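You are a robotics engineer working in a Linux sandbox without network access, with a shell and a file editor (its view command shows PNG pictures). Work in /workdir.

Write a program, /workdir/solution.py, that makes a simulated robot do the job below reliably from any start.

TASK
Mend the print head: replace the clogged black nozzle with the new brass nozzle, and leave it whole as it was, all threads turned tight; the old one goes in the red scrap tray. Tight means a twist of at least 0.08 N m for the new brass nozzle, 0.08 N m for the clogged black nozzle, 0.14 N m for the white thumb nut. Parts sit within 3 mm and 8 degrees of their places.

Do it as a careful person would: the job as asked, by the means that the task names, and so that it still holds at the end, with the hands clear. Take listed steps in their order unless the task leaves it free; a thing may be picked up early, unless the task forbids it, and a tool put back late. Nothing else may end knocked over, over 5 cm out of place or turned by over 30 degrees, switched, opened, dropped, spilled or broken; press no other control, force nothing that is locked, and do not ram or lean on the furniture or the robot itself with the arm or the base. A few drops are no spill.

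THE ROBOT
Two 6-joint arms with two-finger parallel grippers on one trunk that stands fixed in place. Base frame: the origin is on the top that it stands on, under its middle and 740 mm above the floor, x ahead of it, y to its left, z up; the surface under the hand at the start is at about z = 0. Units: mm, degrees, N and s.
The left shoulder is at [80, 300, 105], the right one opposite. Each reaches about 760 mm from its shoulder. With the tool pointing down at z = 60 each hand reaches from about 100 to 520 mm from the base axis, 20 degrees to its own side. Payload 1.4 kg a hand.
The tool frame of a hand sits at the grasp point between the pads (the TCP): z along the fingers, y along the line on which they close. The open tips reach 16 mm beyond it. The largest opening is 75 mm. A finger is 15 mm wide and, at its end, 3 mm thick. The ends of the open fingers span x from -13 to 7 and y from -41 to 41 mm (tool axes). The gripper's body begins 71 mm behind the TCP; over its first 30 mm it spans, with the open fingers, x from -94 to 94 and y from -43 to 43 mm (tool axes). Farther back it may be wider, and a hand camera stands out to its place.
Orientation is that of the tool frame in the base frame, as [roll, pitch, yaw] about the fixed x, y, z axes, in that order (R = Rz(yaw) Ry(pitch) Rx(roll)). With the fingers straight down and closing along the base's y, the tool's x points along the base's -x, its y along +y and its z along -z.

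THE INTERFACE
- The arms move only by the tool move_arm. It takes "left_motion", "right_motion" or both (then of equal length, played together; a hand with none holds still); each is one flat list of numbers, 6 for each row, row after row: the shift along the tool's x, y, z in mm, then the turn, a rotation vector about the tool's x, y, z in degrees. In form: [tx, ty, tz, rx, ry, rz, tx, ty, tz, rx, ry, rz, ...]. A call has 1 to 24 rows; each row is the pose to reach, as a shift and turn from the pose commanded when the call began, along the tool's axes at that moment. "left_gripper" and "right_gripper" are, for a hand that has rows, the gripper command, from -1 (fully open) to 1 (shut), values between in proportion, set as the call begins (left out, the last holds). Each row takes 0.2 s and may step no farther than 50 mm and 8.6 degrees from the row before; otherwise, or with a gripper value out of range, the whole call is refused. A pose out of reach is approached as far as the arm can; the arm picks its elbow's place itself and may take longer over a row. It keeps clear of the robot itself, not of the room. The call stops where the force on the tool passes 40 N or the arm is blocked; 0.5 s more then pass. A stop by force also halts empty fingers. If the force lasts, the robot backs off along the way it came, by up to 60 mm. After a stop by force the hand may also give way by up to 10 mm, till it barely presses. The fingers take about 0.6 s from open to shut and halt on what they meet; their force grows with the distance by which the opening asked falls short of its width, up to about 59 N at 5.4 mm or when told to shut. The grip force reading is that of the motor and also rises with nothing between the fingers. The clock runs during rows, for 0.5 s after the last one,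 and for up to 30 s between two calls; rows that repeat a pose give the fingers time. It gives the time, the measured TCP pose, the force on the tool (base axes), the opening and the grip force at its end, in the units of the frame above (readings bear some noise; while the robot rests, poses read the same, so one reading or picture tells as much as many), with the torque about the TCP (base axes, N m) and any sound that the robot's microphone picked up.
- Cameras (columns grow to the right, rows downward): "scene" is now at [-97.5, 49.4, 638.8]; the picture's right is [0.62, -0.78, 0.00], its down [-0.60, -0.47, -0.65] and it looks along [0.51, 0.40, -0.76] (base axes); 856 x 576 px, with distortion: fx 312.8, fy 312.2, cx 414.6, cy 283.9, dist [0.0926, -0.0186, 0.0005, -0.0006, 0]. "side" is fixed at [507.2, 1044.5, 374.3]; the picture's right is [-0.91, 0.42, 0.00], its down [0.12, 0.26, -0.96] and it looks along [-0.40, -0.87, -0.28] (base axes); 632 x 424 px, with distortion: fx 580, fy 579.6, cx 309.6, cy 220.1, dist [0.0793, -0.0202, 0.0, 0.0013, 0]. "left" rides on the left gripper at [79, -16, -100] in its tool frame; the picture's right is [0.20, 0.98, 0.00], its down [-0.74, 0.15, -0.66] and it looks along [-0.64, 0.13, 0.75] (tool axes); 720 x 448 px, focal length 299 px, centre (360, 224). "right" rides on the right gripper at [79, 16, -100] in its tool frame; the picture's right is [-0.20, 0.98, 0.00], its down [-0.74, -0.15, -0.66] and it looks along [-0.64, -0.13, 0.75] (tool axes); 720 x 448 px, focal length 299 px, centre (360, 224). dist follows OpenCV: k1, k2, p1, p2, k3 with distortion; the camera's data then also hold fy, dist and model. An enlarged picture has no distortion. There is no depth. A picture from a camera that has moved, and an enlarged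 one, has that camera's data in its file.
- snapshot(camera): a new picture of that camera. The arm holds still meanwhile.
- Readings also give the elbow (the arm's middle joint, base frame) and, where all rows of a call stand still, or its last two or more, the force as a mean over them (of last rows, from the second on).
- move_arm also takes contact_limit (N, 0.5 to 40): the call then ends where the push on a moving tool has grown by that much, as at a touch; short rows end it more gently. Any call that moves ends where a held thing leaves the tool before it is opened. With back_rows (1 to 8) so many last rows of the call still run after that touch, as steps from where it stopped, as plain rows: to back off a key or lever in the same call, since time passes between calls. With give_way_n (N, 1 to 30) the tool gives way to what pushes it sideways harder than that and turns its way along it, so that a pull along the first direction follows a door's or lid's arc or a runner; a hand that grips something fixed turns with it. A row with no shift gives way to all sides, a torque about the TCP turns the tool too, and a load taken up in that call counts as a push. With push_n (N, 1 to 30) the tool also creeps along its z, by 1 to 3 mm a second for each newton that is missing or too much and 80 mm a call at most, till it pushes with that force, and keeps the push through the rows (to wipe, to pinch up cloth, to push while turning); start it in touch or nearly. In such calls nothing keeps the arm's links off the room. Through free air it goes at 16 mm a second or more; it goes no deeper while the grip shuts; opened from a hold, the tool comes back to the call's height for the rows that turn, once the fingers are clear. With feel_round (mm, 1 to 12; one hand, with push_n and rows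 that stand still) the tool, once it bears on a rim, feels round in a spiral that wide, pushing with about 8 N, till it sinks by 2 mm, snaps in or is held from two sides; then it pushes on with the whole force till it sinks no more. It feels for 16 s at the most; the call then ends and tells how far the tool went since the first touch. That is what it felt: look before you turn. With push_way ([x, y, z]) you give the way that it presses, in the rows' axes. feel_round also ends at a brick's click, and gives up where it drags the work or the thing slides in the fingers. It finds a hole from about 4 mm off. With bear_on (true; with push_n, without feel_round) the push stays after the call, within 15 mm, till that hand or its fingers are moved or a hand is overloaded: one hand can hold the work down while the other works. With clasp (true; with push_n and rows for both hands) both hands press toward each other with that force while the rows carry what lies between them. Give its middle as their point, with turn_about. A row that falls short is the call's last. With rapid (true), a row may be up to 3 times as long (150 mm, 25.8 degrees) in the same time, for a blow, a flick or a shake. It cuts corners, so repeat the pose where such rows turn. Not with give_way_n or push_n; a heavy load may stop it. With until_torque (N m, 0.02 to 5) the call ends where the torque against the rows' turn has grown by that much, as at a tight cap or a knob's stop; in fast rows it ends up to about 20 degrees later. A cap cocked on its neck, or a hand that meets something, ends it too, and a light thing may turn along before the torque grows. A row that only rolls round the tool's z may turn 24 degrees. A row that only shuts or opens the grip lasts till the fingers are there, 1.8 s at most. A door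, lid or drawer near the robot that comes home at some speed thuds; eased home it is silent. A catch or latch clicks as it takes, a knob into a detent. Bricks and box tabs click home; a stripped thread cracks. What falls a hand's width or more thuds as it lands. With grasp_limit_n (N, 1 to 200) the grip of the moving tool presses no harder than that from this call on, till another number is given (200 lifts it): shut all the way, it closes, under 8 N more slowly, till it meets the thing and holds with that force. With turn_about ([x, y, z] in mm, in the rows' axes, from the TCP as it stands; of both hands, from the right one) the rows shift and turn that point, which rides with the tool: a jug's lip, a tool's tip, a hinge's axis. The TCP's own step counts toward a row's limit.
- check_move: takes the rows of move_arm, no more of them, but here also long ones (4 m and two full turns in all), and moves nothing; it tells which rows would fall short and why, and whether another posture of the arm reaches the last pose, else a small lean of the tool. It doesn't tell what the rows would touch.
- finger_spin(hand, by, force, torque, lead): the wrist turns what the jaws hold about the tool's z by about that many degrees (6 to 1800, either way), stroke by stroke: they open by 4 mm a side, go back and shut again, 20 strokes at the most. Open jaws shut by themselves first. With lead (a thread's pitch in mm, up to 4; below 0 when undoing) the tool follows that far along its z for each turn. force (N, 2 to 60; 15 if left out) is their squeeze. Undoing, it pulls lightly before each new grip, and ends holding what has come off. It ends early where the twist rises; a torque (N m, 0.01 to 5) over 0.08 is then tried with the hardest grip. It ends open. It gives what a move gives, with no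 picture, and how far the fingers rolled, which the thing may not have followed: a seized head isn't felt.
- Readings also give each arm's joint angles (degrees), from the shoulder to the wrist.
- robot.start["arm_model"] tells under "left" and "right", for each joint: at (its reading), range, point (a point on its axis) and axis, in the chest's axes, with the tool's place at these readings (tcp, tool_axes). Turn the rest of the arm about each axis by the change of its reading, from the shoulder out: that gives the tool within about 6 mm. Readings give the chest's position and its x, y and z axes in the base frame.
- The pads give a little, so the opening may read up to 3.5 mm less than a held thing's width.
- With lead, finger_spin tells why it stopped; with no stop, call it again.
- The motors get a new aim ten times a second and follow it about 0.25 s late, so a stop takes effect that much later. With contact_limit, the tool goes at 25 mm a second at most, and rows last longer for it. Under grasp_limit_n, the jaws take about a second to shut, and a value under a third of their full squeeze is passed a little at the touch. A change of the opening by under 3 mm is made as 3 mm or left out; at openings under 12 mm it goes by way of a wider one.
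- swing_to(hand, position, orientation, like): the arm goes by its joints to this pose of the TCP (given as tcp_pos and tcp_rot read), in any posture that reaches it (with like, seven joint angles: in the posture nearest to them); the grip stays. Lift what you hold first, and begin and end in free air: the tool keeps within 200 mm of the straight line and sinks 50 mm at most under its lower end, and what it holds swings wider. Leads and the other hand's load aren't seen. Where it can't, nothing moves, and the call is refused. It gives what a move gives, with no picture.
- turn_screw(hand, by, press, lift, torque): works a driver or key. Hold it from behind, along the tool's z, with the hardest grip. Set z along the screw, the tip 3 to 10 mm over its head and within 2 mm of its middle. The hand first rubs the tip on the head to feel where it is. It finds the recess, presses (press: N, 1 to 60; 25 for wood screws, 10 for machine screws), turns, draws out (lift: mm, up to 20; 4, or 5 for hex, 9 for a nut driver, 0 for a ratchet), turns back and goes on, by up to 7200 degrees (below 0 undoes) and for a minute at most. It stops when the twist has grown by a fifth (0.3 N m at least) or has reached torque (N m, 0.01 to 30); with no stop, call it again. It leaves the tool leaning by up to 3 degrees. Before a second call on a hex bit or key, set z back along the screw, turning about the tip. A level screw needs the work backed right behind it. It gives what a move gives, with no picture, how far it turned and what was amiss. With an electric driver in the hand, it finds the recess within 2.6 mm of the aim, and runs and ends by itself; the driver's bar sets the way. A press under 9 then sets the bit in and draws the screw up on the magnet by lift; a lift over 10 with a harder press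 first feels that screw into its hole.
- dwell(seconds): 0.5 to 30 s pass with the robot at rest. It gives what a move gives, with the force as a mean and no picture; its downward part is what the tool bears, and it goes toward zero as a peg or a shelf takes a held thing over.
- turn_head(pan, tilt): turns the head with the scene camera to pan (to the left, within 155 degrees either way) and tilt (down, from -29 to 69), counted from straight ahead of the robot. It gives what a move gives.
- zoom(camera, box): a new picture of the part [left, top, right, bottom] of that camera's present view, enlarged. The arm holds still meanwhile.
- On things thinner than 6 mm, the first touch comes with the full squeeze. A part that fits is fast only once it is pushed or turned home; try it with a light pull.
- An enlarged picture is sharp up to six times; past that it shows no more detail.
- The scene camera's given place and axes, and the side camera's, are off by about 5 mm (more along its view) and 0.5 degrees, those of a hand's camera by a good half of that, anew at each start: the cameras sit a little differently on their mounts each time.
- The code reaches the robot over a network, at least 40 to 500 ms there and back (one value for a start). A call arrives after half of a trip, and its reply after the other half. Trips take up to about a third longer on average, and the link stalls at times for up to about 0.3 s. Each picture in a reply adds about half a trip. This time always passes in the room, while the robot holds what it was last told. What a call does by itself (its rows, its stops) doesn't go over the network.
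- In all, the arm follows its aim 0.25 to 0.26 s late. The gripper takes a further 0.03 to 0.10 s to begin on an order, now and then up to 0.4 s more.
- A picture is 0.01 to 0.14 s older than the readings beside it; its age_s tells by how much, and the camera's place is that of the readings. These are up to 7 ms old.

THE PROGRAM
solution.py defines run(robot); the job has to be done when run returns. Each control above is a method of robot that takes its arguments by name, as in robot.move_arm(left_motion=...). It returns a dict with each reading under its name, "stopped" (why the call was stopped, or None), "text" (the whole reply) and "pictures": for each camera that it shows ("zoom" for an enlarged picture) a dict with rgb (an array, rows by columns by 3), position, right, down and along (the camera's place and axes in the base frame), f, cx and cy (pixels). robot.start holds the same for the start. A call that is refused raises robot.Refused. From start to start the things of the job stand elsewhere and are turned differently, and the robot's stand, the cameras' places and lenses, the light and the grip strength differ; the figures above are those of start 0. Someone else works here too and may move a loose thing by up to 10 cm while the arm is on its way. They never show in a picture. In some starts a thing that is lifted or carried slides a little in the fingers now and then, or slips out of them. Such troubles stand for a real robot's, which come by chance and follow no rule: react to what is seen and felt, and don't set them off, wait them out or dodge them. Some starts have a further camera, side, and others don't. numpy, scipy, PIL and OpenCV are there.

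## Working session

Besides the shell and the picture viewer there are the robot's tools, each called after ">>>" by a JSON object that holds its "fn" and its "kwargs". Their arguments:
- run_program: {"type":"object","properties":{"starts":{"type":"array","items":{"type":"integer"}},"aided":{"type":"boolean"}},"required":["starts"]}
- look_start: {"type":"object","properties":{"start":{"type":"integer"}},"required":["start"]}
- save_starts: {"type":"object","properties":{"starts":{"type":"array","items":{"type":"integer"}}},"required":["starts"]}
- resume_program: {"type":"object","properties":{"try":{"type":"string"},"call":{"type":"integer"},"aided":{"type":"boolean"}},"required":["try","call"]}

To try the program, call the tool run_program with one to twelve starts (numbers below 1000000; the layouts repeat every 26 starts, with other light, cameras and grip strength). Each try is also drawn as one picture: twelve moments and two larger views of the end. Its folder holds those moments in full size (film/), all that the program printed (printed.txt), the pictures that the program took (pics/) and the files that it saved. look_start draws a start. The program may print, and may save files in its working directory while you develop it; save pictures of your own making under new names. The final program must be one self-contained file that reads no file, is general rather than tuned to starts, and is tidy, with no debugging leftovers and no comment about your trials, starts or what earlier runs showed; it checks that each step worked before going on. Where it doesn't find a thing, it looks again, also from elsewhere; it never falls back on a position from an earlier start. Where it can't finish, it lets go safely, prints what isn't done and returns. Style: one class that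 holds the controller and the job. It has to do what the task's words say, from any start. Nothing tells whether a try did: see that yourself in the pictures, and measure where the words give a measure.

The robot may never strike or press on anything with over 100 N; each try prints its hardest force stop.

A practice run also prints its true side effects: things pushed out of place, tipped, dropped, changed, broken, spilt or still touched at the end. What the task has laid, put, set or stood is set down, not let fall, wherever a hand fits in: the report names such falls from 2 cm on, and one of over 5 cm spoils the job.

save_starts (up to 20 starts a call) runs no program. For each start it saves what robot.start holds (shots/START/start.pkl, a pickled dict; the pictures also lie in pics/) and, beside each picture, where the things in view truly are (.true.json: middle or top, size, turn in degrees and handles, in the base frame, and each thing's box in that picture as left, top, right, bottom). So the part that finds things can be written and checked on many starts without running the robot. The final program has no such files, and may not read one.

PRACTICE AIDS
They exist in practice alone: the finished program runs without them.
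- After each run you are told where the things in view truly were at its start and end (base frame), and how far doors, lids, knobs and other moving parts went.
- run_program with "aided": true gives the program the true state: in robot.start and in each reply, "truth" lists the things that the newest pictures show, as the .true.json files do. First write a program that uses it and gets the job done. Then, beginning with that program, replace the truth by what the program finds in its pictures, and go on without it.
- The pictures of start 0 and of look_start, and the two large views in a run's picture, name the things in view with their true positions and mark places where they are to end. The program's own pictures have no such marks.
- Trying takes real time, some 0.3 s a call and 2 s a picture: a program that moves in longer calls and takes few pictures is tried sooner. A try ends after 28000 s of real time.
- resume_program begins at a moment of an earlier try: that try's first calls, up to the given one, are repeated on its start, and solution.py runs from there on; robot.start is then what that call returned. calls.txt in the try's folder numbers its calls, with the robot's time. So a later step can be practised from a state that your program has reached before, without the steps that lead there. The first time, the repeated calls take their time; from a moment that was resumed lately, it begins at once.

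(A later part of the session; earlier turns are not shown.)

View /workdir/v/a.png

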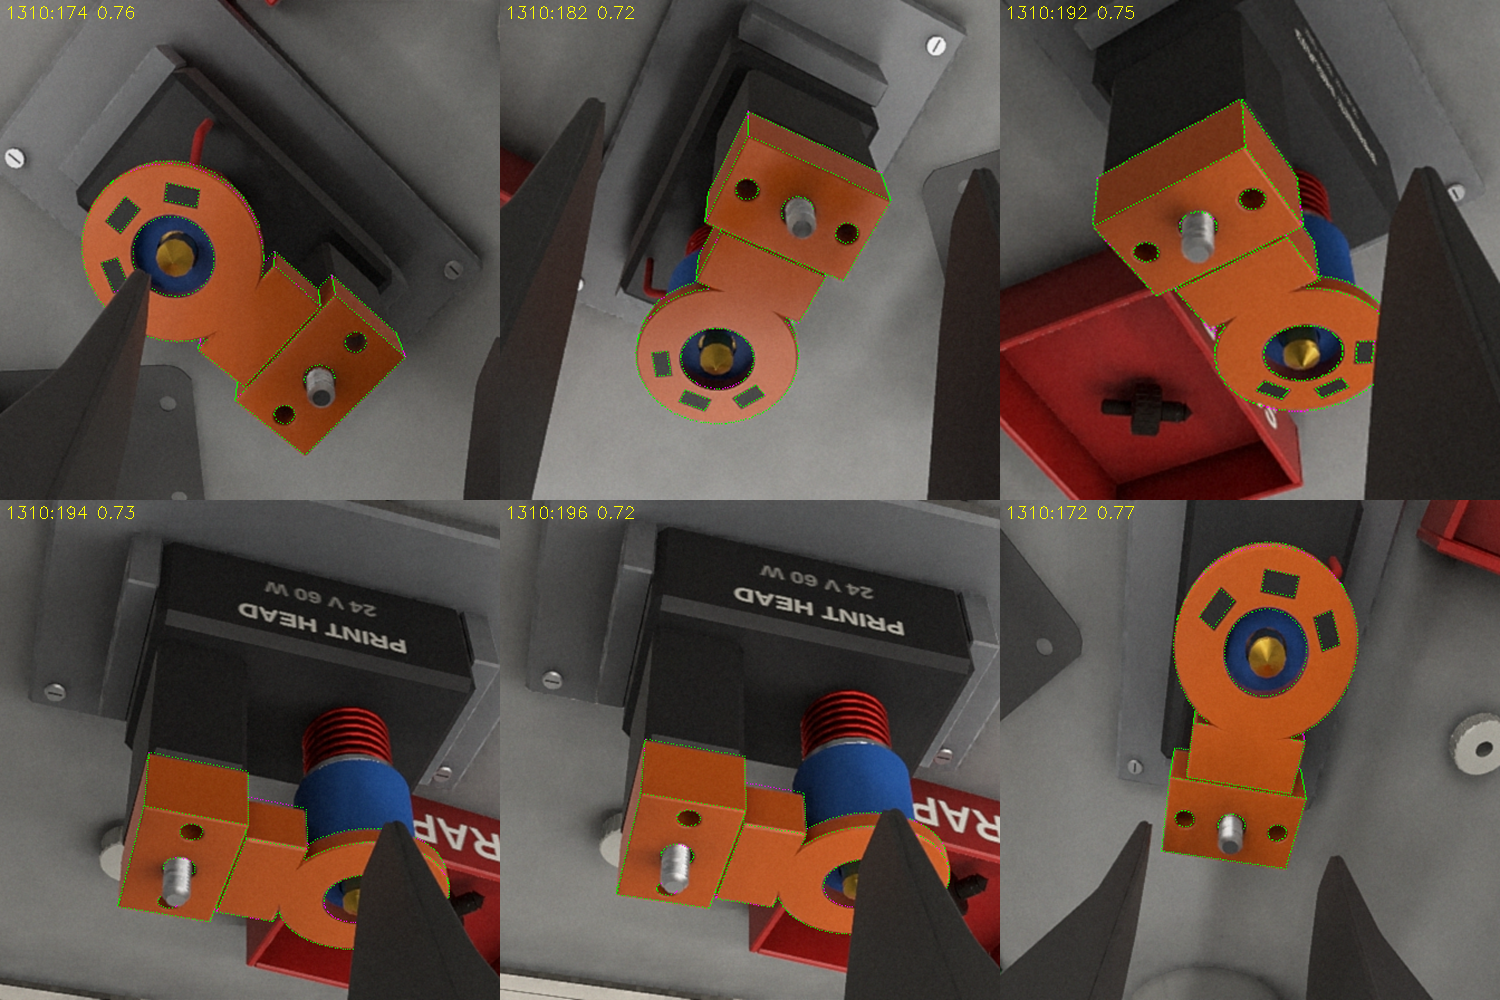

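```bash
cd /workdir && wc -l src/* && cat src/g_job*
```

```text
  105 src/a_geometry.py
  106 src/b_solids.py
  275 src/c_vision.py
  109 src/d_arm.py
  460 src/e_core.py
  186 src/f_find.py
  546 src/g_job.py
 1787 total

    # ------------------------------------------------------------ taking and setting down

    def grips(self, name):
        """Ways to take a part as it now lies, as (cost, tool pose in the part's frame, width)."""
        part, axes = PARTS[name], self.where(name)[:3, :3]
        down, height, grips = -axes[2], lying(name, axes)[2, 3], []
        if abs(down[2]) > 0.8:
            overlap = min(14.3 - part.depth, height - 2.5)
            return [(12 * abs(tilt), grip_pose(0, level(yaw), UP * np.sign(down[2]), tilt, overlap), part.width)
                    for yaw in np.arange(90, 450, 10 if THINGS[name].round else 180) * DEG
                    for tilt in np.array([0, 12, -12, 24, -24, 40, -39]) * DEG]
        if THINGS[name].round:
            grips = self.side_grips(part, unit(down * [1, 1, 0]))
        elif down[0] > 0.7:
            grips = [(0, grip_pose(0, level(yaw), level(0), tilt, 6.3), part.width)
                     for yaw, tilt in product((90 * DEG, -90 * DEG), (-30 * DEG, -38 * DEG))]
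        if name == "fan duct" or part is NOZZLE and abs(down[2]) < 0.2:
            grips += [(2 * abs(tilt), grip_pose(0, side * UP, unit(down * [1, 1, 0]), tilt, 15.4 - height), part.length)
                      for side in (1, -1) for tilt in np.arange(-20, 31, 10) * DEG]
        return grips

    @staticmethod
    def side_grips(part, down):
        """Grips on a round part that lies on its side: across its body, or across a stem."""
        grips = []
        for side, tilt, lean in product((1, -1), np.arange(-35, 46, 5) * DEG, np.array([0, 15, -15, 30, -30]) * DEG):
            cost, way = 2 * abs(tilt) + 8 * abs(lean), turn(UP * lean) @ down
            grips.append((cost, grip_pose(0, side * np.cross(UP, way), way, tilt, 6.3 - 9 * abs(lean)), part.width))
            for end, width in part.stems:
                grip = grip_pose(0, side * np.cross(UP, way), way, tilt, 5.5 - 5 * abs(lean))
                edge = carry(grip, FINGER_EDGE)
                by_collar, on_stem = ((end * edge[np.abs(edge @ way) < radius, 2]).min() for radius in (8.5, 1))
                if on_stem - by_collar < 3.5:
                    grips.append((cost, shifted(grip, end * UP * (6.5 - by_collar)), width))
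        return grips

    def choose_grip(self, name, grips):
        """The best of the grips that there is room for, as (tool pose in the part's frame, width, opening), or None."""
        widths = sorted({grip[2] for grip in grips}, key=lambda width: abs(width - PARTS[name].width))
        for width, slack in product(widths, (14, 8)):
            choice = self.best([(cost, self.where(name) @ grip, grip) for cost, grip, w in grips if w == width],
                               self.room(width + slack, but=name), HOVER)
            if choice:
                return choice[2], width, width + slack
        return None

    def reach_round(self, name, grip, opening):
        """Brings the open fingers round a part, as deep as planned or until they touch what it lies on."""
        def goal():
            return self.where(name) @ grip

        self.set_grip(opening)
        self.go_over(goal(), HOVER)
        self.see(name)
        self.line_up(lambda: lifted(goal(), HOVER), lambda: self.see(name), 1.2)
        up = (lifted(goal(), 1) - goal())[:3, 3]
        for _ in range(3):
            stopped = not self.sink((self.tool() - goal())[:3, 3] @ up, 2.5, up, contact_limit=12)
            self.see(name)
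            short = (self.tool() - goal())[:3, 3] @ up
            if abs(short) < 1.2:
                break
        tips = carry(self.tool(), [(x, y * opening / 2, 14.3) for x in (-5.8, 5.2) for y in (-1, 1)])
        floor = carry(self.where(name), CORNERS[name])[:, 2].min()
        grounded = stopped and name in self.loose and tips[:, 2].min() < floor + 7.5
        if abs(short) < 3 or grounded:
            self.arrive(lambda: lifted(goal(), short + 2 * stopped), 2.5)
            if np.abs(self.tool() - lifted(goal(), short))[:3, 3].max() < 3.5:
                return
        raise Mishap(f"the fingers do not get round the {name}")

    def shut_on(self, name, width, force):
        """Shuts the fingers on a part; the loose sock is soft and is only pinched a little."""
        soft = name == "heater sock" and name in self.loose
        self.set_grip(width - 4 if soft else 0, force)
        self.touching = True
        if not -(13 if soft else 3.5) < self.read("grip_width") - width < 1.2:
            raise Mishap(f"the fingers did not shut on the {name}")

    def note_held(self, name):
        """From now on the part goes with the hand; the fingers have drawn it to their middle."""
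        T = inverse(self.tool()) @ self.where(name)
        y, z = np.array([0, np.copysign(1, T[1, 1]), 0]), unit(T[:3, 2] * [1, 0, 1])
        if abs(T[1, 2]) > 0.7:
            y, z = level(0) if THINGS[name].round else unit(T[:3, 1] * [1, 0, 1]), np.array([0, np.sign(T[1, 2]), 0])
        self.fitted.pop(name, None)
        self.loose.pop(name, None)
        self.held, self.held_width = name, self.read("grip_width")
        self.in_hand = self.gripped = pose(T[:3, 3] * [1, 0, 1], np.c_[np.cross(y, z), y, z])

    def release(self, slack=12):
        self.held = None
        self.set_grip(max(self.read("grip_width"), self.held_width) + slack)
        self.touching = False

    def grasp(self, name, grips):
        choice = self.choose_grip(name, grips)
        if choice is None:
            raise Mishap(f"there is no room to grip the {name}")
        self.reach_round(name, choice[0], choice[2])
        self.shut_on(name, choice[1], SQUEEZE)

    def pick_up(self, name, grips):
        self.grasp(name, grips)
        self.note_held(name)
        self.rise()
        self.see_held()

    def spots(self, need):
        """Free places on the table round the print head, as (cost, point), the best first."""
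        grid = np.array([(x, y, 0.0) for x in range(-300, 301, 20) for y in range(-120, 161, 20)])
        points = carry(self.head(), grid) * [1, 1, 0]
        reach = np.linalg.norm((points - self.arm.points[0])[:, :2], axis=1)
        free = (reach > 120 + need / 2) & (reach < 430)
        for solids, T in self.things() + [(TRUNK, np.eye(4))]:
            local = carry(inverse(T), points + 5 * UP)
            for s in solids:
                free &= (local @ s.fence[:, :3].T + s.fence[:, 3]).max(1) > need
        for point in self.littered:
            free &= np.linalg.norm(points - point, axis=1) > need
        by_mast = np.linalg.norm(points, axis=1) < 170
        cost = np.linalg.norm(grid - STUD / 2, axis=1) / 100 + np.abs(reach - 270) / 100 + 2 * by_mast
        return sorted(zip(cost[free], points[free]), key=lambda spot: spot[0])

    def set_down(self, places, check):
        """Sets the held part down in the best of the places, given as (cost, its pose), if check agrees from above."""
        name, choices = self.held, []
        for (cost, T), spin in product(places, (0, 180) if THINGS[name].round else (0,)):
            tool = shifted(T, UP) @ upright((0, 0, 0), spin * DEG) @ inverse(self.in_hand)
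            if tool[2, 2] < -0.6:
                choices.append((cost + 3 * (1 + tool[2, 2]), tool, T))
        choice = self.best(choices, self.room(self.held_width + 12), HOVER)
        if choice is None:
            raise Mishap(f"there is no room to set the {name} down")
        self.go_over(choice[1], HOVER)
        check(choice[2])
        self.see_held()
        self.move(shifted(choice[1], UP * 12), 10)
        if self.touch_down(self.lowest(choice[2])) > 9:
            self.littered.append(choice[2][:3, 3] * [1, 1, 0])
            raise Mishap(f"the {name} does not come down on the place meant for it")
        self.loose[name] = pose(self.where(name)[:3, 3] * [1, 1, 0] + choice[2][2, 3] * UP, choice[2][:3, :3])
        self.release()
        self.rise()

    def lowest(self, T):
        """The height of the held part's lowest point, were it at the pose T."""
        return carry(T, CORNERS[self.held])[:, 2].min()

    def touch_down(self, floor):
        """Lowers the held part until it goes no further or must be sliding; gives its height over the floor."""
        self.touching, height = True, self.lowest(self.where(self.held)) - floor
        for depth in (height, *[2.5] * 6):
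            self.sink(depth, contact_limit=10)
            before, height = height, self.lowest(self.where(self.held)) - floor
            if before - height < 1 or height < -3:
                break
        self.sink(min((self.aimed() - self.tool())[2, 3] + 1, 0))
        return height

    def slants(self, name, in_hand, width):
        """Poses in which a part so held can be let go on the table, as (cost, pose), the best first:
        those from which it falls least and ends nearest to its first lie."""
        hand, lie = hand_balls(width + 12, self.mount()[:3, 3]), THINGS[name].lies[0]
        poses = [resting(name, *lie)] + [
            lying(name, turn([(180 + lean) * DEG, 0, 0]) @ turn([0, tilt * DEG, 0]) @ in_hand[:3, :3])
            for lean, tilt in product(range(-45, 46, 15), range(-45, 46, 5))]
        ups = np.array(poses)[:, 2, :3]
        ends, falls = topple(name, ups)
        costs = 20 * np.abs(np.arccos(ends[:, 2]) - abs(lie[0]) * DEG) + 8 * np.linalg.norm(ends - ups, axis=1) + falls
        costs[1:] += 2
        free = [tool[2, 2] < -0.6 and (carry(tool, hand[:, :3])[:, 2] - hand[:, 3]).min() > -1.5
                for T in poses for tool in [T @ inverse(in_hand)]]
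        return [(costs[k], poses[k]) for k in np.argsort(costs) if free[k]]

    def park(self, places=None):
        """Sets the held part down on a bare piece of the table."""
        name, radius = self.held, 50 if self.held == "fan duct" else 30

        def check(place):
            point = carry(place, CORNERS[name]).mean(0) * [1, 1, 0]
            if not self.is_bare(point, radius):
                self.littered.append(point)
                raise Mishap(f"something lies where the {name} is to be set down")

        if not places:
            spots, slants = self.spots(radius + 15)[:25], self.slants(name, self.in_hand, self.held_width)[:6]
            places = [(cost + fall, upright(spot, yaw * DEG) @ slant)
                      for (cost, spot), (fall, slant), yaw in product(spots, slants, range(0, 360, 20))]
        self.set_down(places, check)
        if topple(name, self.loose[name][2:3, :3])[1][0] > 0.5 or not self.see_loose(name, 6):
            self.locate(name)

    def scrap(self):
        """Sets the held nozzle down in the tray."""
        def check(place):
            if not self.see_loose("tray", 8) or np.linalg.norm((self.loose["tray"] - place)[:2, 3]) > 12:
                self.locate("tray")
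                raise Mishap("the tray has been moved")

        name = self.held
        self.set_down([(cost, self.loose["tray"] @ upright(4 * UP, yaw * DEG) @ resting(name, tilt))
                       for yaw in range(0, 360, 15) for cost, tilt in ((0, 90), (0, 40), (2, 25), (6, 0))], check)
        self.locate(name)

    # ------------------------------------------------------------ threads

    def over_seat(self, name, roll, rise=0.0):
        """The tool pose that has a part on the print head in the middle of its pads, with the last joint at roll."""
        position = self.seat(name, max(self.fitted[name] + rise, 0) + PARTS[name].depth)[:3, 3]
        yaw = heading(self.arm.points[0] - position) + roll
        for _ in range(5):
            tool = pointing_down(position + 2 * level(yaw), yaw)
            yaw += roll - (self.joints(tool) - self.error())[5]
        return tool

    def roll_range(self, name):
        """The widest range through which the open hand can roll round a part on the print head."""
        gap, rolls = self.room(PARTS[name].width + 13, but=name), np.linspace(-ROLL, ROLL, 22)
        free = [self.leeway(q) > 0.5 and gap(q) > -1
                for roll in rolls for q in [posture(self.arm, self.over_seat(name, roll))]]
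        runs = [[roll for roll, _ in run] for ok, run in groupby(zip(rolls, free), lambda pair: pair[1]) if ok]
        run = max(runs, key=len, default=[])
        if len(run) < 4:
            raise Mishap(f"there is no room to turn the {name}")
        return run[0], run[-1]

    def start_turning(self, name, roll):
        self.reach_round(name, inverse(self.where(name)) @ self.over_seat(name, roll), PARTS[name].width + 13)

    def stroke(self, name, first, last, force):
        """Grips a part on its thread at one roll of the hand and turns it to the other; gives the twist at the end.
        A part that may not have caught its thread yet is pushed down lightly."""
        self.set_grip(PARTS[name].width + 13)
        self.touching = False
        self.move(self.over_seat(name, first), turning=16, rapid=True)
        self.see(name)
        self.move(self.over_seat(name, first))
        self.arrive(lambda: self.over_seat(name, first), 1.5)
        self.shut_on(name, PARTS[name].width, force)
        rise = PITCH * (last - first) / (2 * np.pi)
        catching = last < first and self.fitted[name] > 2.5
        self.move(shifted(self.over_seat(name, last, rise), -4 * catching * UP), turning=12, rapid=True)
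        self.fitted[name] = float(np.clip(self.fitted[name] + rise, 0, PARTS[name].inside))
        if self.read("grip_width") < PARTS[name].width - 4:
            raise Mishap(f"the fingers slid off the {name}")
        return self.read("torque")[2]

    def comes_away(self, name):
        """Pulls lightly at the gripped part, and further if it gives; tells whether it came."""
        start = self.tool()[2, 3]
        for pulls, least in ((1, 1.5), (2, 5.0)):
            self.sink(-4.5, 2)
            if self.tool()[2, 3] - start < least:
                self.sink(4.5 * pulls, 4)
                return False
        self.fitted[name] += self.tool()[2, 3] - start
        return True

    def unscrew(self, name):
        low, high = self.roll_range(name)
        self.start_turning(name, low)
        for turns in np.arange(0, 12, (high - low) / (2 * np.pi)):
            self.stroke(name, low, high, 45 if turns < 5 or self.fitted[name] > 1.5 else 60)
            if (self.fitted[name] > 2.5 or turns > 4) and self.comes_away(name):
                return
        raise Mishap(f"the {name} does not come off its thread")

    def tighten(self, name):
        """Turns a part down until the fingers slide round it with more than the twist that it needs."""
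        part, (low, high) = PARTS[name], self.roll_range(name)
        self.start_turning(name, high)
        self.move(self.over_seat(name, low), turning=12, rapid=True)
        free, squeeze, proofs = [self.read("torque")[2]], SQUEEZE, 0
        for _ in range(int(14 * 2 * np.pi / (high - low))):
            twist = self.stroke(name, min(low + 40 * DEG, high) if proofs else high, low, squeeze)
            share = (twist - np.median(free)) / part.tight
            if self.fitted[name] > 1.2:
                free.append(twist)
            elif share > 1.3:
                proofs += 1
            else:
                proofs, squeeze = 0, min(squeeze + (6 if share > 0.6 else (high - low) / 2), 50)
            if proofs == 2:
                self.held_width = part.width
                self.release(13)
                return self.rise()
        raise Mishap(f"the {name} does not come tight")

    # ------------------------------------------------------------ taking off and putting on

    def take_off(self, name):
        part = PARTS[name]
        if part.tight:
            self.unscrew(name)
        else:
            self.grasp(name, self.grips(name))
        self.note_held(name)
        for _ in range(3):
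            short = part.clear + 8 - (self.where(name) - self.seat(name))[2, 3]
            if short < 4:
                break
            self.sink(-short, 2.5)
        else:
            raise Mishap(f"the {name} does not come off")
        self.touching = False
        self.see_held()

    def fitting(self, name, in_hand):
        """The spin at its seat with which a part so held is best put on the print head, or None."""
        part = PARTS[name]
        if in_hand[2, 2] > -np.cos(part.slant * DEG) or in_hand[0, 2] < -0.5:
            return None
        height = 4 if part.tight else 1
        spins = [upright((0, 0, 0), yaw * DEG) for yaw in range(0, 360, 10 if THINGS[name].round else 360)]
        choice = self.best([(0, self.seat(name, height) @ spin @ inverse(in_hand), spin) for spin in spins],
                           self.room(part.width + 8, but=name, load=False), part.clear + 8 - height)
        return choice and choice[2:]

    def fitting_grips(self, name):
        """The grips with which a part can be put on the print head; a lying nozzle is taken at a slant from its top."""
        grips = [grip for grip in self.grips(name) if grip[2] == PARTS[name].width]
        if abs(self.where(name)[2, 2]) <= 0.8:
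            grips = [(cost / 2 + 8 * abs(grip[2, 2] + 0.65), grip, width) for cost, grip, width in grips if cost < 4]
        keys = [(grip[2, :3] if THINGS[name].round else grip).round(2).tobytes() for _, grip, _ in grips]
        fits = {key: self.fitting(name, inverse(grip)) for key, (_, grip, _) in dict(zip(keys, grips)).items()}
        return [grip for key, grip in zip(keys, grips) if fits[key]]

    def righting_grips(self, name):
        """All the grips on a part; the further it can then be set upright, the less they cost."""
        if PARTS[name] is NOZZLE:
            return self.grips(name)
        return [(cost / 4 + fall, grip, width) for cost, grip, width in self.grips(name)
                for fall, _ in self.slants(name, inverse(grip), width)[:1]]

    def lay_out(self, name):
        """Lays the held part down; a nozzle where it can be taken so as to be put on, even if it rolls a little."""
        if PARTS[name] is not NOZZLE:
            return self.park()
        grip = resting(name, 90) @ grip_pose(0, np.array([0, -1.0, 0]), np.array([1.0, 0, 0]), 40 * DEG, 6.3)
        gap, places = self.room(PARTS[name].width + 20, load=False), []
        for cost, spot in self.spots(40)[:60]:
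            turns = [upright(spot, heading(self.arm.points[0] - spot) + yaw * DEG) for yaw in range(-105, 106, 15)]
            free = [bool(self.best([(0, T @ grip)], gap, HOVER)) for T in turns]
            places += [(cost + 3 * (3 - sum(free[k - 1:k + 2])), turns[k] @ resting(name, 90))
                       for k in range(1, len(turns) - 1) if free[k]]
        self.park(places)

    def move_aside(self, name):
        if not self.held:
            self.pick_up(name, self.grips(name))
        self.park()

    def make_room(self, name):
        """Moves the other parts that lie close to a part away, for as long as it cannot be gripped."""
        apart = {other: np.linalg.norm((self.loose[other] - self.where(name))[:2, 3])
                 for other in PARTS if other in self.loose and other != name}
        for other in sorted(apart, key=apart.get):
            if apart[other] < 80 and not self.choose_grip(name, self.grips(name)):
                if self.choose_grip(other, self.grips(other)) and not self.in_tray(self.loose[other]):
                    self.attempt(self.move_aside, other)

    def fetch(self, name):
        """Takes up a part so that it can be put on; one that lies awkwardly is first laid out better."""
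        for _ in range(6):
            if self.held and self.held_width > 12 and self.fitting(name, self.in_hand):
                return
            if self.held:
                self.shunned.append(self.q + self.error())
                self.lay_out(name)
            grips = self.fitting_grips(name)
            if not self.choose_grip(name, grips):
                self.make_room(name)
                grips = self.righting_grips(name)
            self.pick_up(name, grips)
        raise Mishap(f"the {name} cannot be taken so that it can be put on")

    def wiggle(self):
        """Circles under a light push, so that a part that is half way on slips past a rim that it has caught on."""
        start = self.aimed()
        self.steer([shifted(start, 3.5 * np.sin(np.pi * t) * level(6 * np.pi * t) - 5 * min(6 * t, 1) * UP)
                    for t in np.linspace(0, 1, 25)[1:]])

    def put_on(self, name):
        part, spin = PARTS[name], self.fitting(name, self.in_hand)[0]

        def over(height):
            return self.seat(name, height) @ spin @ inverse(self.in_hand)

        def look():
            self.see_held(self.see_head())
            return (self.where(name) - self.seat(name))[2, 3]

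        self.go(over(part.clear + 12))
        look()
        for _ in range(3):
            self.line_up(lambda: over(part.mouth + 3), look, 0.6, carry(self.in_hand, UP * CORNERS[name][:, 2].min()))
            self.touching = True
            before, height = np.inf, part.mouth + 3
            while part.inside <= height < before - 1.5:
                self.sink(height - part.entry + 2.5, contact_limit=13)
                before, height = height, look()
                if part.inside <= height < part.mouth - 8:
                    self.wiggle()
                    height = look()
            aside = np.linalg.norm((self.where(name) - self.seat(name))[:2, 3])
            if height < min(part.inside, part.mouth + 0.5 - aside):
                self.fitted[name] = height
                self.release(10)
                self.rise()
                return self.see(name)
            self.sink(height - part.mouth - 5, 3)
            self.touching = False
        raise Mishap(f"the {name} does not go on")

    def press_home(self, name):
        """Presses the sock down with the fingertips until it snaps home or bears a firm push."""
        self.set_grip(14)
        roll = np.clip(self.q[5], *self.roll_range(name))
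        self.go(self.over_seat(name, roll, 14.3 + 10))
        self.see(name)
        self.line_up(lambda: self.over_seat(name, roll, 14.3 + 3), lambda: self.see(name), 1)
        self.touching, idle = True, self.read("force")[2]
        for depth in (6, *[2.5] * 10):
            if not self.sink(depth) or "snap" in self.reading["text"] or self.read("force")[2] - idle > 33:
                break
        self.sink((self.aimed() - self.tool())[2, 3], 4)
        self.rise()

    # ------------------------------------------------------------ the job

    def remove(self, name):
        """Takes a part off the print head and, unless it is the nozzle, lays it aside."""
        if name in self.fitted:
            self.take_off(name)
        if self.held and PARTS[name] is not NOZZLE:
            self.park()

    def discard(self, name):
        """Sees to it that a part lies in the tray."""
        if not self.held and not self.in_tray(self.where(name)):
            self.make_room(name)
            self.pick_up(name, self.grips(name))
        if self.held:
            self.scrap()
        if not self.in_tray(self.where(name)):
            raise Mishap(f"the {name} is not in the tray")

    def install(self, name):
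        """Puts a part on the print head, makes it fast and checks that it sits home."""
        part = PARTS[name]
        if self.fitted.get(name, np.inf) > part.inside:
            self.fetch(name)
            self.put_on(name)
        if part.tight:
            self.tighten(name)
        elif name == "heater sock":
            self.press_home(name)
        self.see(name)
        if abs(self.fitted[name]) > 2:
            raise Mishap(f"the {name} does not sit in its place")

    def recover(self, name):
        """Brings the hand back into free air after a mishap and finds out where the part has got to."""
        if not self.held and self.touching:
            self.held_width = PARTS[name].width
            self.release(8)
        self.rise()
        if self.held:
            return
        last = self.where(name)
        if np.linalg.norm((last - self.seat(name))[:2, 3]) < 30 and last[2, 3] > 60:
            self.set_grip(60)
            self.look_at(self.seat(name)[:3, 3], 150)
            self.loose.pop(name, None)
            self.fitted[name] = np.clip(self.fitted.get(name, 3), 0, PARTS[name].inside)
            if self.see_fitted(name, 4, 0.4):
                return
            del self.fitted[name]
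        self.fitted.pop(name, None)
        self.loose[name] = last
        self.set_grip(75)
        self.locate(name)

    def attempt(self, step, name):
        """Does a step, putting things right and trying again after a mishap; tells whether it is done."""
        self.shunned = []
        for tries in range(1, 9):
            try:
                if tries > 1:
                    self.recover(name)
                if tries in (4, 7) and step == self.install and self.held:
                    self.lay_out(name)
                step(name)
                return True
            except self.troubles as trouble:
                print(f"Try {tries} with the {name}: {trouble}.")
                self.shunned.append(self.q + self.error())
        self.let_go()
        return False

    def let_go(self):
        """Frees the hand: what it holds goes on a bare piece of the table, or else straight down."""
        for _ in range(4):
            with suppress(*self.troubles):
                if self.held:
                    self.rise()
                    self.park()
        with suppress(*self.troubles):
            if self.held:
                self.touch_down(0)
            self.release()
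            self.rise()

    def withdraw(self):
        """Takes the hand well away from everything: over a free piece of the table, or else straight up."""
        self.rise()
        gap = self.room()
        choice = self.best([(cost, pointing_down(spot + 150 * UP, heading(self.arm.points[0] - spot)))
                            for cost, spot in self.spots(80)], lambda q: gap(q) - 25)
        self.go(choice[1] if choice else lifted(self.tool(), 60))

    def mend(self):
        """Does the whole job and prints how it went."""
        steps = [(self.remove, name) for name in ("thumb nut", "fan duct", "heater sock", "old nozzle")]
        steps += [(self.discard, "old nozzle")]
        steps += [(self.install, name) for name in ("new nozzle", "heater sock", "fan duct", "thumb nut")]
        try:
            self.survey()
            for step, name in list(steps):
                if self.attempt(step, name):
                    steps.remove((step, name))
                elif step != self.discard:
                    break
        except self.troubles as trouble:
            print(f"Giving up: {trouble}.")
        if self.hand:
            with suppress(*self.troubles):
                self.withdraw()
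        undone = ", ".join(f"{step.__name__} the {name}" for step, name in steps)
        print(f"Not done: {undone}." if steps else "The print head is mended and the old nozzle lies in the tray.")


def run(robot):
    PrintHeadMender(robot).mend()
```

```bash
cd /workdir && cat src/a_geometry.py src/b_solids.py
```

```text
"""Mends the print head with one arm.

The thumb nut, the fan duct and the heater sock come off and are laid aside, the clogged nozzle goes in the
scrap tray, the brass one is screwed in, and the rest goes back on in reverse order. Things are found by fitting
their shapes to pictures; each picture of the hand camera also corrects what the arm's motors read.
"""
from contextlib import suppress
from itertools import groupby, product
from types import SimpleNamespace as Bag

import cv2
import numpy as np
from scipy.spatial import ConvexHull
from scipy.spatial.transform import Rotation

DEG = np.pi / 180
UP = np.array([0.0, 0.0, 1.0])


# ---------------------------------------------------------------- poses (4 x 4, mm)

def unit(v):
    return v / np.maximum(np.linalg.norm(v, axis=-1, keepdims=True), 1e-12)


def turn(vector):
    return Rotation.from_rotvec(vector).as_matrix()


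def pose(position=(0, 0, 0), axes=np.eye(3)):
    T = np.eye(4)
    T[:3, :3], T[:3, 3] = axes, position
    return T


def upright(position, yaw=0.0):
    return pose(position, turn(UP * yaw))


def inverse(T):
    return pose(-T[:3, :3].T @ T[:3, 3], T[:3, :3].T)


def carry(T, points):
    return np.asarray(points, float) @ T[:3, :3].T + T[:3, 3]


def nudge(T, step):
    """T shifted by step[:3] and turned by step[3:] in its own axes."""
    return T @ pose(step[:3], turn(step[3:]))


def offset(A, B):
    """The step that nudges A to B."""
    D = inverse(A) @ B
    return np.r_[D[:3, 3], Rotation.from_matrix(D[:3, :3]).as_rotvec()]


def shifted(T, shift):
    return pose(T[:3, 3] + shift, T[:3, :3])


def heading(v):
    return np.arctan2(v[1], v[0])


def level(angle):
    return np.stack([np.cos(angle), np.sin(angle), 0.0 * angle], -1)


def angle_between(a, b):
    return np.arccos(np.clip(unit(a) @ unit(b), -1, 1))


def pointing_down(position, yaw):
    """Tool pose with the fingers straight down and the camera towards yaw."""
    return pose(position, np.c_[level(yaw), level(yaw - np.pi / 2), -UP])


def lifted(tool, height):
    """The tool pose raised as steeply as it can be without moving across its fingers."""
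    return shifted(tool, height * unit(UP - tool[:3, 1] * tool[2, 1]))


def grip_pose(point, closing, down, tilt, overlap):
    """The tool pose that closes on point, with its camera side tilted down and its tips overlap past the point."""
    lowest = max(x * np.sin(tilt) + z * np.cos(tilt) for x, z in ((6.4, 13), (-5.8, 14.3)))
    axes = np.c_[np.cross(closing, down), closing, down] @ turn([0, -tilt, 0])
    return pose(point - axes @ [0.3, 0, (lowest - overlap) / np.cos(tilt)], axes)


def flattened(T):
    """The upright pose on the table under T."""
    return upright(T[:3, 3] * [1, 1, 0], heading(T[:3, 0]))


def spread(mm, degrees):
    """Covariance of a pose from its deviations along and about its own axes."""
    return np.diag(np.r_[np.ones(3) * mm, np.ones(3) * degrees * DEG] ** 2 + 1e-10)


def within(cov, T):
    """A covariance given in the outer axes, in the axes of the pose T."""
    R = np.kron(np.eye(2), T[:3, :3])
    return R.T @ cov @ R

# ---------------------------------------------------------------- shapes of the things

GREY, BLACK, WHITE, STEEL = (120, 118, 115), (40, 39, 38), (185, 182, 178), (112, 112, 116)
ORANGE, BLUE, RED, GREEN = (200, 88, 35), (30, 75, 150), (140, 25, 25), (45, 115, 62)
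BRASS, ALLOY, SOOT = (165, 120, 30), (165, 165, 165), (42, 35, 30)


def solid(points, colour, weight=1.0):
    """A convex body; weight tells how much its edges count in a picture."""
    hull = ConvexHull(np.asarray(points, float))
    normals = hull.equations[:, :3]
    edges = [[*hull.points[np.delete(corners, k)], normals[i], normals[j]]
             for i, (corners, near) in enumerate(zip(hull.simplices, hull.neighbors))
             for k, j in enumerate(near) if j > i and normals[i] @ normals[j] < 0.99999]
    centre, planes = hull.points.mean(0), np.unique(hull.equations.round(6) + 0.0, axis=0)
    sides = np.vstack([unit(np.array([v for v in product((-1.0, 0, 1), repeat=3) if any(v)])),
                       planes[:8 if len(planes) <= 8 else 0, :3]])
    return Bag(points=hull.points, planes=planes, fence=np.c_[sides, -(hull.points @ sides.T).max(0)],
               edges=np.array(edges), tone=np.log(np.array(colour) + 10.0), weight=weight,
               centre=centre, radius=np.linalg.norm(hull.points - centre, axis=1).max())


def box(x, y, z, colour, weight=1.0, chamfer=0.0):
    cuts = chamfer * (1 - np.eye(3))
    return solid([(x[i] + c[0] * (1 - 2 * i), y[j] + c[1] * (1 - 2 * j), z[k] + c[2] * (1 - 2 * k))
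                  for i in (0, 1) for j in (0, 1) for k in (0, 1) for c in cuts], colour, weight)


def lathe(profile, colour, at=(0, 0), weight=1.0, sides=36):
    a = np.arange(sides) * 2 * np.pi / sides
    return solid(np.vstack([np.c_[at[0] + r * np.cos(a), at[1] + r * np.sin(a), np.full(sides, z)]
                            for r, z in profile]), colour, weight)


def rod(radius, z, colour, at=(0, 0), weight=1.0, sides=36):
    return lathe([(radius, z[0]), (radius, z[1])], colour, at, weight, sides)


def fingers(opening):
    """The two fingers in the tool's frame."""
    pad = [(x, y + thick, z) for thick in (0, 2)
           for x, y, z in ((4.8, -0.3, 13), (-6, -0.3, 13), (4.8, 1.5, -36), (-47.5, 1.5, -36))]
    tip = [(x, y, z) for x, z in ((5.15, 14.3), (6.4, 13), (-5.8, 14.3)) for y in (0.2, 2.55)]
    knee = [(x, y, -12.4) for x in (6.4, -28.2) for y in (0.8, 7)]
    root = [(x, y, -36) for x in (6.4, -46.8) for y in (1.4, 16.6)]
    foot = [(x, y, -70) for x in (6.4, -95) for y in (-2, 26)]
    return [solid([(x, side * (opening / 2 + y), z) for x, y, z in points], BLACK, weight)
            for side in (-1, 1)
            for points, weight in ((pad, 1), (tip + knee, 1), (knee + root, 1), (root + foot, 0))]


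FINGER_EDGE = np.vstack([np.linspace(a, b, 40) for a, b in (
    ((6.4, 0, -12.4), (6.4, 0, 13)), ((5.15, 0, 14.3), (-5.8, 0, 14.3)), ((-5.8, 0, 14.3), (-28.2, 0, -12.4)))])

# The print head's frame lies on the table under the nozzle, with x towards the stud.
STUD = np.array([42.0, 0.0, 0.0])
HEAD = [box((-54.3, 82), (-40.9, 40.9), (0, 9.8), STEEL, 0.7),
        box((-27.2, 54.8), (-22.8, 22.8), (7.4, 42.4), BLACK, chamfer=2.4),
        box((-35.3, -27.5), (-21.8, 21.8), (9.8, 30.4), STEEL),
        box((55.1, 62.7), (-21.8, 21.8), (9.8, 30.4), STEEL),
        box((31, 53), (-17, 17), (40, 82), BLACK, chamfer=1.5),
        lathe([(3.05, 82), (3.05, 105.6), (2, 107)], ALLOY, STUD, 2, 24),
        *[lathe([(2.05, 82), (2.05, 87), (1.1, 88)], ALLOY, (42, y), 1, 16) for y in (-12, 12)],
        rod(11, (42.4, 64), RED, weight=0), rod(13, (64, 65.5), ALLOY),
        lathe([(10, 65.5), (10, 79.3), (9.3, 80)], ALLOY),
        *[rod(3.2, (9.8, 11), STEEL, (x, y), 2, 16) for x in (-48, 76) for y in (-34, 34)]]

# Each part's frame lies at the middle of the place where it is gripped.
NUT = [rod(11, (-4.3, 4.5), GREY), rod(6.8, (-8.3, -4.3), GREY, weight=0.7),
       rod(3.2, (-8.35, 4.55), (60, 58, 55), sides=20)]
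DUCT = [rod(19, (4, 8), ORANGE, (-42, 0)), rod(8.5, (3.95, 8.05), (30, 40, 70), (-42, 0)),
        box((-25.1, -11.6), (-12.9, 12.9), (-4.2, 8), ORANGE),
        box((-10.9, 10.9), (-16.9, 16.9), (-8, 8), ORANGE),
        *[rod(r, (-8.05, 8.05), (70, 35, 20), (0, y), sides=16) for r, y in ((2.4, -12), (3.5, 0), (2.4, 12))],
        *[solid(carry(upright((-42, 0, 0), a * DEG),
                      [(x, y, z) for x in (11.4, 14.9) for y in (-3.25, 3.25) for z in (7, 8.05)]), BLACK)
          for a in (120.5, 180, 239.5)]]
SOCK = [rod(14, (-19, 8), BLUE), rod(4.4, (7, 8.05), (15, 20, 35), sides=20), rod(10.6, (-19.05, -18), (15, 20, 35))]
NEW_NOZZLE, OLD_NOZZLE = ([lathe([(8.3, -5), (9.2, -4.2), (9.2, 4.2), (8.3, 5)], colour),
                           lathe([(2.2, -16), (3, -15), (3, -5)], colour, weight=2, sides=20),
                           lathe([(3.7, 5), (3.7, 13), (0.4, 17)], colour, weight=2, sides=20)]
                          for colour in (BRASS, SOOT))

TRAY = [box((-52, 52), (-37, 37), (0, 3.5), RED),
        *[box(x, (-40, 40), (0, 28), RED) for x in ((-55, -52), (52, 55))],
        *[box((-52, 52), y, (0, 28), RED) for y in ((-40, -37), (37, 40))]]
STAND = [box((-28, 28), (-22, 22), (0, 3), GREEN), box((-13, 13), (-13, 13), (3, 16.5), GREEN),
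         rod(3.5, (15, 16.55), (15, 35, 20), sides=16)]
LEAFLET = [solid([(x, y, z) for x in (-210, 210) for y, z in ((-97, 0), (97, 0), (60, 265))], WHITE)]
# The leaflet's face in squares of 20 mm, row by row from the top: 0 is black and 9 is bare paper.
LEAFLET_PRINT = np.array([list(map(int, row)) for row in """
    867687777999999999999 898897787889997899999 799997898568984689878 998788979999699996699 982178988999589997599
    831148854888448995489 997568533685336863368 888877766688767887679 567646777778866575679 677656772238877777778
    777677772318842222227 785577730006842233427 667787310013642122327 644487654223753333337 655477777766777777788
    """.split()])
# The room that the robot's own fixed parts take: the mast of its head and the feet of its arms.
TRUNK = [rod(53, (0, 66), GREY), rod(39, (66, 105), BLACK),
         solid([(x + dx, dy, z) for x, z in ((0, 100), (-150, 520)) for dx in (-26, 26) for dy in (-24, 24)], BLACK),
         *[box((22, 98), (y - 102, y + 102), (0, 66), BLACK) for y in (-300, 300)]]


def moved(body, T):
    edges = np.concatenate([carry(T, body.edges[:, :2]), body.edges[:, 2:] @ T[:3, :3].T], 1)
    return Bag(**{**vars(body), "points": carry(T, body.points), "centre": carry(T, body.centre),
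                  "planes": body.planes @ inverse(T), "fence": body.fence @ inverse(T), "edges": edges})
```

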